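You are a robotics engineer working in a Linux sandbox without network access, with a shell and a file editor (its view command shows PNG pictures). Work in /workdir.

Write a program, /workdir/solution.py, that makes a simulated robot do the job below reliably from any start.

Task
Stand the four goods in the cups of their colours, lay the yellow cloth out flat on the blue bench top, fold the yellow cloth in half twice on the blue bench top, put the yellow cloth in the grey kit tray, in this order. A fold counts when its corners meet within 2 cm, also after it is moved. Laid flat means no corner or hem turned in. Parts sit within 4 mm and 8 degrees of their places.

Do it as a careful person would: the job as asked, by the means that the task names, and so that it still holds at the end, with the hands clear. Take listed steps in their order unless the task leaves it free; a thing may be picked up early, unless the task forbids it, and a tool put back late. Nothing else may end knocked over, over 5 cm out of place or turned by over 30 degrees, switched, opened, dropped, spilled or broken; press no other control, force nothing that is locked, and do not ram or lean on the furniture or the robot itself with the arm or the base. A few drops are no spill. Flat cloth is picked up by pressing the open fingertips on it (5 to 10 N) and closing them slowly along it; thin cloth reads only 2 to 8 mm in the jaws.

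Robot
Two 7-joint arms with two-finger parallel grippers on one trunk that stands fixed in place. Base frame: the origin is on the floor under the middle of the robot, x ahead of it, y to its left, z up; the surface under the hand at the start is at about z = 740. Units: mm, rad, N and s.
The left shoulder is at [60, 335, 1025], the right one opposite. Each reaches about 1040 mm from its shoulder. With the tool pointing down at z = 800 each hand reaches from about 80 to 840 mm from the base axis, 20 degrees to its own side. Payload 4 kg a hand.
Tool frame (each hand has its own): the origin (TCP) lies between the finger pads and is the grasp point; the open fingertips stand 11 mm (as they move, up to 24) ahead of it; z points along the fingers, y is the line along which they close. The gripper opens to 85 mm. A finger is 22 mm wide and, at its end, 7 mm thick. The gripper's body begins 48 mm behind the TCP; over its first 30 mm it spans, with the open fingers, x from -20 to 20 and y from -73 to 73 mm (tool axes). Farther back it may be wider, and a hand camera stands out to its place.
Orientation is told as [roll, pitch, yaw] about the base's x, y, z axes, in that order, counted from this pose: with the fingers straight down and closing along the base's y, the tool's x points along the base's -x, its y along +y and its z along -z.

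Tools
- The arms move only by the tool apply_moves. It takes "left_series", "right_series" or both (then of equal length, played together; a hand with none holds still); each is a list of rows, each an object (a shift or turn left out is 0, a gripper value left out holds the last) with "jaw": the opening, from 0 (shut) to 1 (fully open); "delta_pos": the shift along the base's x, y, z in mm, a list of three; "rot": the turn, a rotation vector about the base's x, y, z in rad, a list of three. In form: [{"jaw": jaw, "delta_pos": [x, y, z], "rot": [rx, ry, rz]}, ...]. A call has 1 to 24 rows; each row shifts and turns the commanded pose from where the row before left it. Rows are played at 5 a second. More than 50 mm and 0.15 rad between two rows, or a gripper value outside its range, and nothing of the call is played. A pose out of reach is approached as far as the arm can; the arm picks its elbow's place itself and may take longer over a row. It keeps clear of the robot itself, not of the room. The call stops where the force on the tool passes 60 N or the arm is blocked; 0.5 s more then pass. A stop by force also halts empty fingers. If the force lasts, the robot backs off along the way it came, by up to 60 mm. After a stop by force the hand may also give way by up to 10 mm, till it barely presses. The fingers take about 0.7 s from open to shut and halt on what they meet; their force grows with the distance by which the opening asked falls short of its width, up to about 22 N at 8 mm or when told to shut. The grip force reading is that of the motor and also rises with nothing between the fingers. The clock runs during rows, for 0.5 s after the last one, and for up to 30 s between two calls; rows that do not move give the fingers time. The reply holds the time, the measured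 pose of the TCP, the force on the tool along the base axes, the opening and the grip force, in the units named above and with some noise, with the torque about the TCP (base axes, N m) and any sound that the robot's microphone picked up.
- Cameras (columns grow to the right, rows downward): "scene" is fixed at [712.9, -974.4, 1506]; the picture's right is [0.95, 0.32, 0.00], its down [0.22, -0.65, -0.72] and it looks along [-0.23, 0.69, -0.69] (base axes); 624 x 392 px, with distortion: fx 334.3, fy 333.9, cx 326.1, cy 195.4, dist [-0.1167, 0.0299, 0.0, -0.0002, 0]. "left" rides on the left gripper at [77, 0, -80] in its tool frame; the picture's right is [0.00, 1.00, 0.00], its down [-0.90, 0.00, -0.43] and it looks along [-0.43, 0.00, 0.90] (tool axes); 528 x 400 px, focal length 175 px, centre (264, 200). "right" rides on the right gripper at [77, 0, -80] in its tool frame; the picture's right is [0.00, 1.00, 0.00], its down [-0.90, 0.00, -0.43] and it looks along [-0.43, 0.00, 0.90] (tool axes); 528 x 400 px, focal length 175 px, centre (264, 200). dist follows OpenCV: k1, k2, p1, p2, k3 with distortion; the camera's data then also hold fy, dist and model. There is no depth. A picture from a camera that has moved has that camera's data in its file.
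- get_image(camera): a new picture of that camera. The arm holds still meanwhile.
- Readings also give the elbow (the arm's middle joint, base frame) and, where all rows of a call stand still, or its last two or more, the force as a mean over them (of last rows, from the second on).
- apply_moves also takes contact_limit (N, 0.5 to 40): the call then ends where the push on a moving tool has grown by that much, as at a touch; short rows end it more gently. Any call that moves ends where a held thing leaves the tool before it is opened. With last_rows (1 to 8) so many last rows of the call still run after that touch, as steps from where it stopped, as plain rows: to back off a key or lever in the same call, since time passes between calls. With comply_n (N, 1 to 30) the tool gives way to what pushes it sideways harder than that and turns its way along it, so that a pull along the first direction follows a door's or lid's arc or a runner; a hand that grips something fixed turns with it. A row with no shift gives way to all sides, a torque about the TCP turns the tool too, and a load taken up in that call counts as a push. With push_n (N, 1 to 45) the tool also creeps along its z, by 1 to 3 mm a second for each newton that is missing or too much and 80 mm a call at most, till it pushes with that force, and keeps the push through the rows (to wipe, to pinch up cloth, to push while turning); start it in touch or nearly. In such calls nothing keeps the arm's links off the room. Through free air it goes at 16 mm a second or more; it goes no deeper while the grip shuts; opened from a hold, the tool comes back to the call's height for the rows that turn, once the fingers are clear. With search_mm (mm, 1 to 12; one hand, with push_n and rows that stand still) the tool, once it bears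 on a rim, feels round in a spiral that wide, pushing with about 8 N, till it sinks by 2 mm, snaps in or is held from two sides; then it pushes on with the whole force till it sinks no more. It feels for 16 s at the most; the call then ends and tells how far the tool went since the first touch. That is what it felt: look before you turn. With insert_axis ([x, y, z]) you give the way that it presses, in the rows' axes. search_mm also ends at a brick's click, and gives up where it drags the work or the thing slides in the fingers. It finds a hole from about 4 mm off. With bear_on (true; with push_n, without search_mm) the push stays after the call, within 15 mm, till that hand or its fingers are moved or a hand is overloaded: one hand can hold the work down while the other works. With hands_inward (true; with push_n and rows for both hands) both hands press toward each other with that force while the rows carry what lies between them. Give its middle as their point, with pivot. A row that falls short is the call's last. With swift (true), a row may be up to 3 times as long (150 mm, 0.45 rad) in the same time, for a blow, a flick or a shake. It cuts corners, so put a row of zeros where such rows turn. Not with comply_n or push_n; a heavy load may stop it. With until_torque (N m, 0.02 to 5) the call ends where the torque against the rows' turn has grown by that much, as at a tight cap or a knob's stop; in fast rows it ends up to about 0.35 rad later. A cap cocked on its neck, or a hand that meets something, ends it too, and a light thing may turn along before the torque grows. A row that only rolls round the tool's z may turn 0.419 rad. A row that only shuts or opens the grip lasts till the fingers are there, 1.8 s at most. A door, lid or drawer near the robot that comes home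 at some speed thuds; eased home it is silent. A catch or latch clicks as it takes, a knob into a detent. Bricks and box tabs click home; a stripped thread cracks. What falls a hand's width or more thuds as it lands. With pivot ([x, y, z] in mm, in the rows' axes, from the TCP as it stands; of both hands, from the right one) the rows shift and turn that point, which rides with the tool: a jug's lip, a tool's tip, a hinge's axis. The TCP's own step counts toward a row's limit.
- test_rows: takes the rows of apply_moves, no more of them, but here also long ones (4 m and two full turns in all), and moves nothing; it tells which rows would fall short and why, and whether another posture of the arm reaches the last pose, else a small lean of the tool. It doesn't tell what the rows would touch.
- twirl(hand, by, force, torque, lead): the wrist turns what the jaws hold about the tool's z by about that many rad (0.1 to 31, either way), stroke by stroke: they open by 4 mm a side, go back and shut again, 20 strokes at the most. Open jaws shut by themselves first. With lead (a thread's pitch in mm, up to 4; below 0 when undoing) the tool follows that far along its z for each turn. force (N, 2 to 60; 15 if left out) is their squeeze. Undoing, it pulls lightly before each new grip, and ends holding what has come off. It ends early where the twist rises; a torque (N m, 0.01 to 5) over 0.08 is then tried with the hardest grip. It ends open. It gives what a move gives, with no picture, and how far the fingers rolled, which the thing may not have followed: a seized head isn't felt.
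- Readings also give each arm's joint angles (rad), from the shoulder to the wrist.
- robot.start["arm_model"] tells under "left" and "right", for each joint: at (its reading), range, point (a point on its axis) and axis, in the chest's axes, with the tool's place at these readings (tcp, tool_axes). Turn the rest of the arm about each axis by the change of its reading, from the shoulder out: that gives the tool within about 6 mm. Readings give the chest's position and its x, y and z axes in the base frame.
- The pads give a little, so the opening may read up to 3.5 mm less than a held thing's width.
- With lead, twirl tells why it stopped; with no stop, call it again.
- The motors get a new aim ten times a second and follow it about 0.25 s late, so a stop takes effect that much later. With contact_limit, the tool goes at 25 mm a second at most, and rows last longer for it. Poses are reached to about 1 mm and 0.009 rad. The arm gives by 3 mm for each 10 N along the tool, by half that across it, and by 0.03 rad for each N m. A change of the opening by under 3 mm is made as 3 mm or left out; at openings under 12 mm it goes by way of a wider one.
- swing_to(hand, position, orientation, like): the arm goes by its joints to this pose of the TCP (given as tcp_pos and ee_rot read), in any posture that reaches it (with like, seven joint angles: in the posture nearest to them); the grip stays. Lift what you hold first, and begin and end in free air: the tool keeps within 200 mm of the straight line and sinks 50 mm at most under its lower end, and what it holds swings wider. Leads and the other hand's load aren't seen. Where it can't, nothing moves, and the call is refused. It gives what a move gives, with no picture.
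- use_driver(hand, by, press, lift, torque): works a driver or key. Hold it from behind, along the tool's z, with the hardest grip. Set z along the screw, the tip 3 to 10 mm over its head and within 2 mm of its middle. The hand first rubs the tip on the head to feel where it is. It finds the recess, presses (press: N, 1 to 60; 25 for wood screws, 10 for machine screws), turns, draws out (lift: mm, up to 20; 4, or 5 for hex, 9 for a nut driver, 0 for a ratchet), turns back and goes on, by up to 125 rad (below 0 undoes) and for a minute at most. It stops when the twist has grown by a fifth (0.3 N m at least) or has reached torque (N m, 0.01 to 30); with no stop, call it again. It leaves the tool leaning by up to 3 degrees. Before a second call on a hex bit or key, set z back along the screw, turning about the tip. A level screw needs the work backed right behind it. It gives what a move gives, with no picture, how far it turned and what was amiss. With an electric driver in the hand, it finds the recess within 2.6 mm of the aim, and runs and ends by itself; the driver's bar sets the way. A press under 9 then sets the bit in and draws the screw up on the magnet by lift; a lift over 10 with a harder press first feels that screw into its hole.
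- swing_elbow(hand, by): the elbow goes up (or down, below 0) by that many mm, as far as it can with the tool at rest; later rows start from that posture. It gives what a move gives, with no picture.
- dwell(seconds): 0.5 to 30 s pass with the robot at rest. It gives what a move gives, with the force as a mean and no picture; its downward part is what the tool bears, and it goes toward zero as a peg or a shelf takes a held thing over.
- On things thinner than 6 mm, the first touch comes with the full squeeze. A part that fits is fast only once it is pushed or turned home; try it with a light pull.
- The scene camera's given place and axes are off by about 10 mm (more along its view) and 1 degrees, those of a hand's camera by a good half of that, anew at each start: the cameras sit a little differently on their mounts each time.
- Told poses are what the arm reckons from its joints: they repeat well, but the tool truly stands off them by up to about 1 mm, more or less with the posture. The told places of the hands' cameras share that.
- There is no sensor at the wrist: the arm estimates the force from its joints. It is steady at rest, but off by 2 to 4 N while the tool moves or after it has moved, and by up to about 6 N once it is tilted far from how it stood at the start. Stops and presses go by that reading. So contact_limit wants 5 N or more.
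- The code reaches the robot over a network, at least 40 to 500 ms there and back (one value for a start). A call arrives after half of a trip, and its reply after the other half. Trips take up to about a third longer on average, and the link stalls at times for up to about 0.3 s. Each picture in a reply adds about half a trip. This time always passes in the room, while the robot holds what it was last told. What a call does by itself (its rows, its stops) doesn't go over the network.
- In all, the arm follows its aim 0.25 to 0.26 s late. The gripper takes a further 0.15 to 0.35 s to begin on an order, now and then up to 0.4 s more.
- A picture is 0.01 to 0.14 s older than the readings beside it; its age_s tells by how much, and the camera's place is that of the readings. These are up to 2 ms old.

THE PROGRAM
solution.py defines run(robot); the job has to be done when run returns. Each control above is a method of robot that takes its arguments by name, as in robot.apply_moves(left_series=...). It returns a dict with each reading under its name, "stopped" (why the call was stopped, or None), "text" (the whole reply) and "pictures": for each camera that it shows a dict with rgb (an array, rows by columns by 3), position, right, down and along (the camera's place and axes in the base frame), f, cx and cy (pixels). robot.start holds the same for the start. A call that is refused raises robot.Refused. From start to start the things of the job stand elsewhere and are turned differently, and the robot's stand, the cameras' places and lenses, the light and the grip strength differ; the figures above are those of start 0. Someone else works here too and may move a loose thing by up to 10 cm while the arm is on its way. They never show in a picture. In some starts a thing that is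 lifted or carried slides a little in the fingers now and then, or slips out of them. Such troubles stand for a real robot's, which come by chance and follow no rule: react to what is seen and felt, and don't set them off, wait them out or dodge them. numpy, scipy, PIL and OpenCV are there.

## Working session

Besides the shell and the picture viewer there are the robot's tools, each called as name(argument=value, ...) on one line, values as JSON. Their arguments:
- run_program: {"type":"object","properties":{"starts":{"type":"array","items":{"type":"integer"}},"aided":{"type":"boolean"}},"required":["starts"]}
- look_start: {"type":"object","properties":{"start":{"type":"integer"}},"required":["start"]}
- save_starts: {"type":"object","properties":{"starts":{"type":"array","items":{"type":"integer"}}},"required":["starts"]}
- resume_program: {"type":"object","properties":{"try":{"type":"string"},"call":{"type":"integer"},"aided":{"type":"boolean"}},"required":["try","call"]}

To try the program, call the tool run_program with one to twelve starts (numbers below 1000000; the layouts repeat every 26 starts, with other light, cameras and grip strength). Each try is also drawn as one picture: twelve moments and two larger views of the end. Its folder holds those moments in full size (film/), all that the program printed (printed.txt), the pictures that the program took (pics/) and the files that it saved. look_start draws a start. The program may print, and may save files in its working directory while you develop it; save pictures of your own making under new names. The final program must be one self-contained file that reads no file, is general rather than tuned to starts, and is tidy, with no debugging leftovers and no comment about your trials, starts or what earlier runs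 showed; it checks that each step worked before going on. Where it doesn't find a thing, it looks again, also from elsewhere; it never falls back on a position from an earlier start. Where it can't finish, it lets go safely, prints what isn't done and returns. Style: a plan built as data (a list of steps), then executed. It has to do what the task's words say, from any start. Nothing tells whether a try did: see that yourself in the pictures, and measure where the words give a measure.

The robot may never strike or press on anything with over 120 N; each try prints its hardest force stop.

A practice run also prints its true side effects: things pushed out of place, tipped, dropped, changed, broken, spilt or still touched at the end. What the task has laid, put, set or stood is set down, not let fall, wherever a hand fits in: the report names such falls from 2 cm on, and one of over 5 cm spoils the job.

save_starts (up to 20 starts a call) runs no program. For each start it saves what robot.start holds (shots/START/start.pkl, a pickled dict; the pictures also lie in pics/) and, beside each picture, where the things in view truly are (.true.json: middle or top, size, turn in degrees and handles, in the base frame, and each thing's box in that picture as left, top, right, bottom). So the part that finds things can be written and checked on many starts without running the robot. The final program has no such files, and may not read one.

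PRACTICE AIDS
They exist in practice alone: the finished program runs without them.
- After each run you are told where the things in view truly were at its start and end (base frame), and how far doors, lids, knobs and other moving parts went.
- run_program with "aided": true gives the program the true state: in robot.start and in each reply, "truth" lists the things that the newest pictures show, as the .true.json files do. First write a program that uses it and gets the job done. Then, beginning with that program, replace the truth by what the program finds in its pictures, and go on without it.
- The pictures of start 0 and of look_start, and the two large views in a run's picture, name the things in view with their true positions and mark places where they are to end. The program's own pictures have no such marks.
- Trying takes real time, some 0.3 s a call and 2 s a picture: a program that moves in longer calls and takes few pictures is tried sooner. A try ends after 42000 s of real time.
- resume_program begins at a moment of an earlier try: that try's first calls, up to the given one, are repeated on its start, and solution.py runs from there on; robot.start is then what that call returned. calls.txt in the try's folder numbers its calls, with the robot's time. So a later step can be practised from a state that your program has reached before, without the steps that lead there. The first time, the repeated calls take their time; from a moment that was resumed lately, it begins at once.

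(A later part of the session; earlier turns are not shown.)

```bash
cd /workdir && wc -l src/*.py && ls exp dev && cat dev/build.sh
```

```text
    74 src/10_head.py
   221 src/20_arms.py
   124 src/30_views.py
   186 src/40_scene.py
   168 src/45_goods_seen.py
   203 src/50_job.py
   107 src/60_goods.py
   167 src/62_goods_plan.py
   231 src/64_goods_move.py
   143 src/70_cloth_seen.py
   295 src/72_cloth_hands.py
   204 src/73_smooth.py
   191 src/74_spread.py
   353 src/76_fold.py
    49 src/90_plan.py
  2716 total
dev:
base0.py
build.sh
cal0.py
cal1.py
col0.py
crop.py
cstat.py
e_pic.pkl
e_tcp.pkl
ed.py
fix005.pkl
folds.py
fs.py
hook.py
ik.pkl
ik2.py
ikdata.py
ikfit.py
jo.py
layouts.pkl
lib.py
lim.py
mkstate.py
mock.py
mock2.py
mont.py
pics.py
pleats.py
prof0.py
res.sh
rr.sh
rs.sh
seq.py
show.py
side.py
st.py
story.py
sum.sh
summ.py
t48.py
t49.py
t50.py
t51.py
t52.py
t53.py
t54.py
t55.py
t56.py
t57.py
t58.py
t59.py
t60.py
t61.py
t62.py
t63.py
t64.py
t65.py
t66.py
t67.py
t_bend.py
t_blunt.py
t_brush.py
t_c.py
t_cal.py
t_catch.py
t_cl.py
t_close.py
t_comf.py
t_cv.py
t_f1.py
t_f2.py
t_f3.py
t_f4.py
t_fallen.py
t_flat.py
t_fv.py
t_g.py
t_h.py
t_h0.py
t_hang.py
t_hang2.py
t_hover.py
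t_k.py
t_kind.py
t_loc.py
t_low.py
t_match.py
t_n.py
t_oh.py
t_out.py
t_ov.py
t_p.py
t_pic.py
t_plan.py
t_pleat.py
t_policy.py
t_pr.py
t_prof.py
t_q.py
t_r.py
t_res.py
t_s.py
t_sag.py
t_sc.py
t_seat.py
t_slide.py
t_stage.py
t_step.py
t_stroke.py
t_tilt.py
t_tips.py
t_tops.py
t_tr.py
t_turn.py
t_u.py
t_ver.py
t_w.py
t_z.py
tile.py
tops.py
tr.py
var.sh
vc.sh
vd.sh
vg.sh
vk.sh
vp.sh
vp1.sh
vp2.sh
vp3.sh
vp4.sh
vs.sh
vz.sh
worst.py
zoom.py
zz.py

exp:
base.py
c1.py
d1.py
dbg.py
e1.py
f2.py
g1.py
g2.py
k1.py
k2.py
l1.py
l2.py
m1.py
m2.py
m3.py
m4.py
m5.py
m6.py
near.py
p1.py
p2.py
p3.py
p4.py
pic.py
r0.py
r1.py
r2.py
r3.py
r4.py
r5.py
r6.py
r7.py
r8.py
r9.py
s1.py
s2.py
s3.py
s5.py
state.py
t1.py
v.py
v1.py
v2.py
v3.py
v4.py
v5.py
v6.py
v7.py
var.py
z1.py
#!/bin/bash
# usage: build.sh [extra files inserted before the hook]
cd /workdir; (for f in src/*.py "$@" dev/hook.py; do cat $f; echo; echo; done) > solution.py; python3 -m py_compile solution.py
```

```bash
cd /workdir; cat src/10_head.py src/20_arms.py
```

```text
"""Stand four goods in their cups, spread a cloth, fold it twice and lay it in the tray.

Lengths are in mm and angles in rad, in the robot's base frame unless said otherwise.
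The job is the list PLAN at the end of this file; run() works through it.
"""
import contextlib
import itertools
from collections import namedtuple
from functools import cached_property

import cv2
import numpy as np
from scipy.ndimage import gaussian_filter1d, map_coordinates, minimum_filter1d
from scipy.optimize import least_squares
from scipy.spatial.transform import Rotation

HANDS = ("left", "right")
SIDE = {"left": 1.0, "right": -1.0}
UP = np.array([0.0, 0.0, 1.0])
BENCH_Z = 740.0


class Trouble(Exception):
    """A step cannot go on as planned."""


class Spoilt(Trouble):
    """The cloth has lost its shape and has to be spread anew."""


def note(*words):
    """Tell how the job is going."""
    print(*words)


def norm(v):
    return float(np.linalg.norm(v))


def unit(v):
    v = np.asarray(v, float)
    return v / max(norm(v), 1e-9)


def wrap(angle):
    return (angle + np.pi) % (2 * np.pi) - np.pi


def heading(v):
    return float(np.arctan2(v[1], v[0]))


def along(angle):
    return np.array([np.cos(angle), np.sin(angle)])


def across(v):
    """A level vector turned a quarter turn to the left."""
    return np.array([-v[1], v[0]])


def turned(v, angle):
    """Level vectors (one or many) turned to the left."""
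    return np.asarray(v, float) @ np.array([along(angle), across(along(angle))])


def at(xy, z):
    """Level coordinates (one point or many) raised to a height."""
    xy = np.asarray(xy, float)[..., :2]
    return np.concatenate([xy, np.broadcast_to(np.asarray(z, float)[..., None], xy.shape[:-1] + (1,))], -1)


def turn(rotvec):
    return Rotation.from_rotvec(rotvec).as_matrix()
# ---------------------------------------------------------------- arms

FINGERS_DOWN = np.diag([-1.0, 1.0, -1.0])
JAW_MAX = 85.0
UPPER_ARM, FOREARM, WRIST_TO_TCP = 421.0, 314.0, 309.5
SHOULDER = {hand: np.array([60.0, 335.0 * SIDE[hand], 1025.0]) for hand in HANDS}

Pose = namedtuple("Pose", "pos rot jaw", defaults=(None, None, None))
Posture = namedtuple("Posture", "elbow wrist span bend roll")


def fingertip(opening):
    """How far the fingertips stand ahead of the TCP; they swing forward as they shut."""
    return np.sqrt(57.5 ** 2 - (opening / 2 - 5.5) ** 2) - 33.0


def tool(yaw, pitch=0.0, lean=(0.0, 0.0)):
    """Tool axes: pitched about the closing line, turned by yaw, then leant so that the fingers
    point toward the level vector lean, by its length."""
    return turn([lean[1], -lean[0], 0.0]) @ turn(UP * yaw) @ turn([0.0, pitch, 0.0]) @ FINGERS_DOWN


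def yaw_of(rot):
    return heading(rot[:, 1]) - np.pi / 2


def posture(hand, pos, rot):
    """Roughly how the arm stands at a pose, with the elbow up."""
    wrist = pos - WRIST_TO_TCP * rot[:, 2] - SHOULDER[hand]
    span = min(norm(wrist), UPPER_ARM + FOREARM - 1.0)
    out = unit(wrist)
    ahead = (span ** 2 + UPPER_ARM ** 2 - FOREARM ** 2) / (2 * span)
    elbow = ahead * out + np.sqrt(max(UPPER_ARM ** 2 - ahead ** 2, 0.0)) * unit(UP - out * out[2])
    forearm = unit(span * out - elbow)
    hinge = unit(np.cross(forearm, rot[:, 2]))
    roll = np.arctan2(-SIDE[hand] * hinge @ rot[:, 0], -hinge @ rot[:, 1])
    bend = np.arccos(np.clip(forearm @ rot[:, 2], -1, 1))
    return Posture(SHOULDER[hand] + elbow, SHOULDER[hand] + wrist, norm(wrist), float(bend), float(roll))


def ease(hand, pos, rot):
    """How far a pose lies inside the arm's comfortable range, in mm (below 0: outside it)."""
    _, _, span, bend, roll = posture(hand, pos, rot)
    return min(722.0 - span, span - 275.0, 200 * (1.92 - bend), 200 * (bend - 0.3), 200 * (2.95 - abs(roll)))


def roll_room(hand, poses):
    """Like ease, for the wrist's roll on the way through several poses."""
    return 200 * (2.95 - np.abs(np.unwrap([posture(hand, pose.pos, pose.rot).roll for pose in poses])).max())


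def arm_gap(poses):
    """Roughly the least distance between the two arms."""
    balls = []
    for hand, pose in poses.items():
        elbow, wrist = posture(hand, pose.pos, pose.rot)[:2]
        middles = np.r_[np.linspace(pose.pos - 60 * pose.rot[:, 2], wrist, 7), np.linspace(wrist, elbow, 8),
                        pose.pos + np.array([[75.0, 0, -87], [62, 0, -150]]) @ pose.rot.T]
        balls.append((middles, np.r_[60, 60, 60, 62, 66, 70, 70, [60] * 8, 36, 45]))
    (a, radii_a), (b, radii_b) = balls
    return float((np.linalg.norm(a[:, None] - b, axis=2) - radii_a[:, None] - radii_b).min())


def drawn_in(hand, pose):
    """The pose moved level toward the shoulder as far as the arm's length requires."""
    wrist = pose.pos - WRIST_TO_TCP * pose.rot[:, 2] - SHOULDER[hand]
    excess = norm(wrist[:2]) - np.sqrt(max(728.0 ** 2 - wrist[2] ** 2, 0.0))
    return pose._replace(pos=pose.pos - max(excess, 0.0) * unit(at(wrist, 0.0)))


class Chain:
    """One arm's joints. It follows a path with the least joint motion, so its elbow wanders."""

    def __init__(self, model, chest):
        self.at, self.ranges, self.points, self.axes, self.tcp = (np.array(model[key], float)
                                                                  for key in ("at", "range", "point", "axis", "tcp"))
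        self.chest = np.array(chest, float)

    def frames(self, joints):
        """A point on each joint's axis, these axes, and the TCP."""
        rot, shift, points, axes = np.eye(3), self.chest, [], []
        for point, axis, own in zip(self.points, self.axes, turn(self.axes * (joints - self.at)[:, None])):
            points.append(rot @ point + shift)
            axes.append(rot @ axis)
            rot = rot @ own
            shift = points[-1] - rot @ point
        return np.array(points), np.array(axes), rot @ self.tcp + shift

    def after(self, joints, row):
        """The joints after a row."""
        for _ in range(3):
            points, axes, tcp = self.frames(joints)
            jacobian = np.c_[np.cross(axes, tcp - points) / 1000, axes]
            twist = np.r_[np.divide(row["delta_pos"], 1000), row["rot"]] / 3
            joints = joints + jacobian @ np.linalg.solve(jacobian.T @ jacobian + 1e-5 * np.eye(6), twist)
        return joints

    def strays(self, joints, wall):
        """Whether the elbow should be brought back to its highest place: near the side wall, a joint's end or a straight wrist,
        or when it has swung far, the hand is in free air and the upper arm would not then stand upright."""
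        points, _, tcp = self.frames(joints)
        elbow, out = points[3] - points[1], unit(points[5] - points[1])
        aside = elbow - (elbow @ out) * out
        top = unit(UP - out * out[2])
        highest, swivel = elbow - aside + norm(aside) * top, np.arccos(np.clip(unit(aside) @ top, -1, 1))
        if points[3][1] > wall - 85 and elbow[1] > highest[1] + 20:
            return True
        if (np.abs(self.ranges - joints[:, None]).min() < 0.1 or joints[5] < 0.35) and swivel > 0.15:
            return True
        return swivel > 0.35 and norm(aside) > 90 and tcp[2] > BENCH_Z + 85 and highest[:2] @ unit(out[:2]) > 110


class Arms:
    """Moves the hands along straight legs between absolute poses and keeps the latest readings."""

    def __init__(self, robot):
        self.robot = robot
        self.state = robot.start
        self.chains = {hand: Chain(self.state["arm_model"][hand], self.state["chest position"]) for hand in HANDS}
        self.side_wall, self.cramped = np.inf, set()

    def pos(self, hand):
        return np.array(self.state[hand + "_tcp_pos"], float)

    def rot(self, hand):
        return Rotation.from_euler("xyz", self.state[hand + "_ee_rot"]).as_matrix() @ FINGERS_DOWN

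    def opening(self, hand):
        return float(self.state[hand + "_gripper_width"])

    def tip(self, hand):
        return self.pos(hand) + self.rot(hand)[:, 2] * fingertip(self.opening(hand))

    def force(self, hand):
        return np.array(self.state.get(hand + "_mean force", self.state[hand + "_contact_force"]), float)

    def call(self, control, **arguments):
        try:
            self.state = getattr(self.robot, control)(**arguments)
        except self.robot.Refused as refusal:
            raise Trouble(f"{control} was refused: {refusal}") from refusal
        return self.state

    @staticmethod
    def _turns(hand, start, goal, joint):
        """Split a change of orientation into a roll about the tool's axis, taken the way round that
        the last joint allows from its present angle, and a tilt."""
        tilt = np.cross(start.rot[:, 2], goal.rot[:, 2])
        tilt = unit(tilt) * np.arctan2(norm(tilt), start.rot[:, 2] @ goal.rot[:, 2])
        rest = start.rot.T @ turn(-tilt) @ goal.rot
        roll = np.arctan2(rest[1, 0], rest[0, 0])
        if abs(roll) > 0.7:
            change = posture(hand, goal.pos, goal.rot).roll - joint
            roll += 2 * np.pi * np.round((SIDE[hand] * change - roll) / (2 * np.pi))
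        return roll, tilt

    def trace(self, legs):
        """The poses, row by row, of legs given as dicts: hand -> Pose, 'step' (mm a row), 'rows' (at least)."""
        hands = [hand for hand in HANDS if any(hand in leg for leg in legs)]
        path = {hand: [Pose(self.pos(hand), self.rot(hand))] for hand in hands}
        joints = {hand: self.state[hand + "_joint angles"][6] for hand in hands}
        for leg in legs:
            count, changes = leg.get("rows", 1), {}
            for hand in hands:
                start, goal = path[hand][-1], leg.get(hand, Pose())
                goal = Pose(start.pos if goal.pos is None else np.asarray(goal.pos, float),
                            start.rot if goal.rot is None else goal.rot, goal.jaw)
                roll, tilt = self._turns(hand, start, goal, joints[hand])
                changes[hand] = start, goal, roll, tilt
                count = max(count, int(np.ceil(norm(goal.pos - start.pos) / leg.get("step", 48.0))),
                            int(np.ceil(np.hypot(roll, norm(tilt)) / 0.145)))
            for count in itertools.count(count):
                rows = {hand: [drawn_in(hand, Pose(start.pos + share * (goal.pos - start.pos),
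                                                   turn(share * tilt) @ start.rot @ turn(UP * share * roll), goal.jaw))
                               for share in np.arange(1, count + 1) / count]
                        for hand, (start, goal, roll, tilt) in changes.items()}
                if all(norm(a.pos - b.pos) < 49.5 for h in hands for a, b in zip(path[h][-1:] + rows[h], rows[h])):
                    break
            for hand in hands:
                path[hand] += rows[hand]
                joints[hand] = np.unwrap([joints[hand]] + [posture(hand, pose.pos, pose.rot).roll for pose in rows[hand]])[-1]
        return path

    def _steady_rows(self, hand, rows, least):
        """How many of the rows, and at least so many, can be played before the elbow strays."""
        joints = np.array(self.state[hand + "_joint angles"], float)
        for count, row in enumerate(rows):
            if count >= least and self.chains[hand].strays(joints, self.side_wall):
                return count
            joints = self.chains[hand].after(joints, row)
        return len(rows)

    def move(self, *legs, **options):
        """Play the legs, and raise the elbows on the way where they stray. Returns why the robot stopped
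        or fell short, or None."""
        series = {}
        for hand, poses in self.trace(legs).items():
            rows = series[hand] = []
            for before, after in zip(poses, poses[1:]):
                rows.append({"delta_pos": (after.pos - before.pos).tolist(),
                             "rot": Rotation.from_matrix(after.rot @ before.rot.T).as_rotvec().tolist()})
                if after.jaw is not None:
                    rows[-1]["jaw"] = float(np.clip(after.jaw / JAW_MAX, 0.0, 1.0))
        least = dict.fromkeys(series, 24 if options else 1)
        while total := len(next(iter(series.values()))):
            size = int(np.ceil(total / np.ceil(total / 24)))
            steady = {hand: self._steady_rows(hand, rows[:size], least[hand]) for hand, rows in series.items()}
            count = min(steady.values())
            reply = self.call("apply_moves", **{hand + "_series": rows[:count] for hand, rows in series.items()}, **options)
            short = [key for key in reply if "out of reach" in key]
            self.cramped |= {hand for hand in series if any(hand in key for key in short) or reply[hand + "_joint angles"][5] < 0
                             or "blocked" in (reply["stopped"] or "")}
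            if reply["stopped"] or short:
                return reply["stopped"] or short[0]
            for hand in series:
                if steady[hand] < min(size, count + 3):
                    if self.call("swing_elbow", hand=hand, by=200.0)["stopped"]:
                        return self.state["stopped"]
                    least[hand] = 2 if norm(np.subtract(self.state[hand + "_elbow"], reply[hand + "_elbow"])) > 10 else 8
                series[hand] = series[hand][count:]
        return None
```

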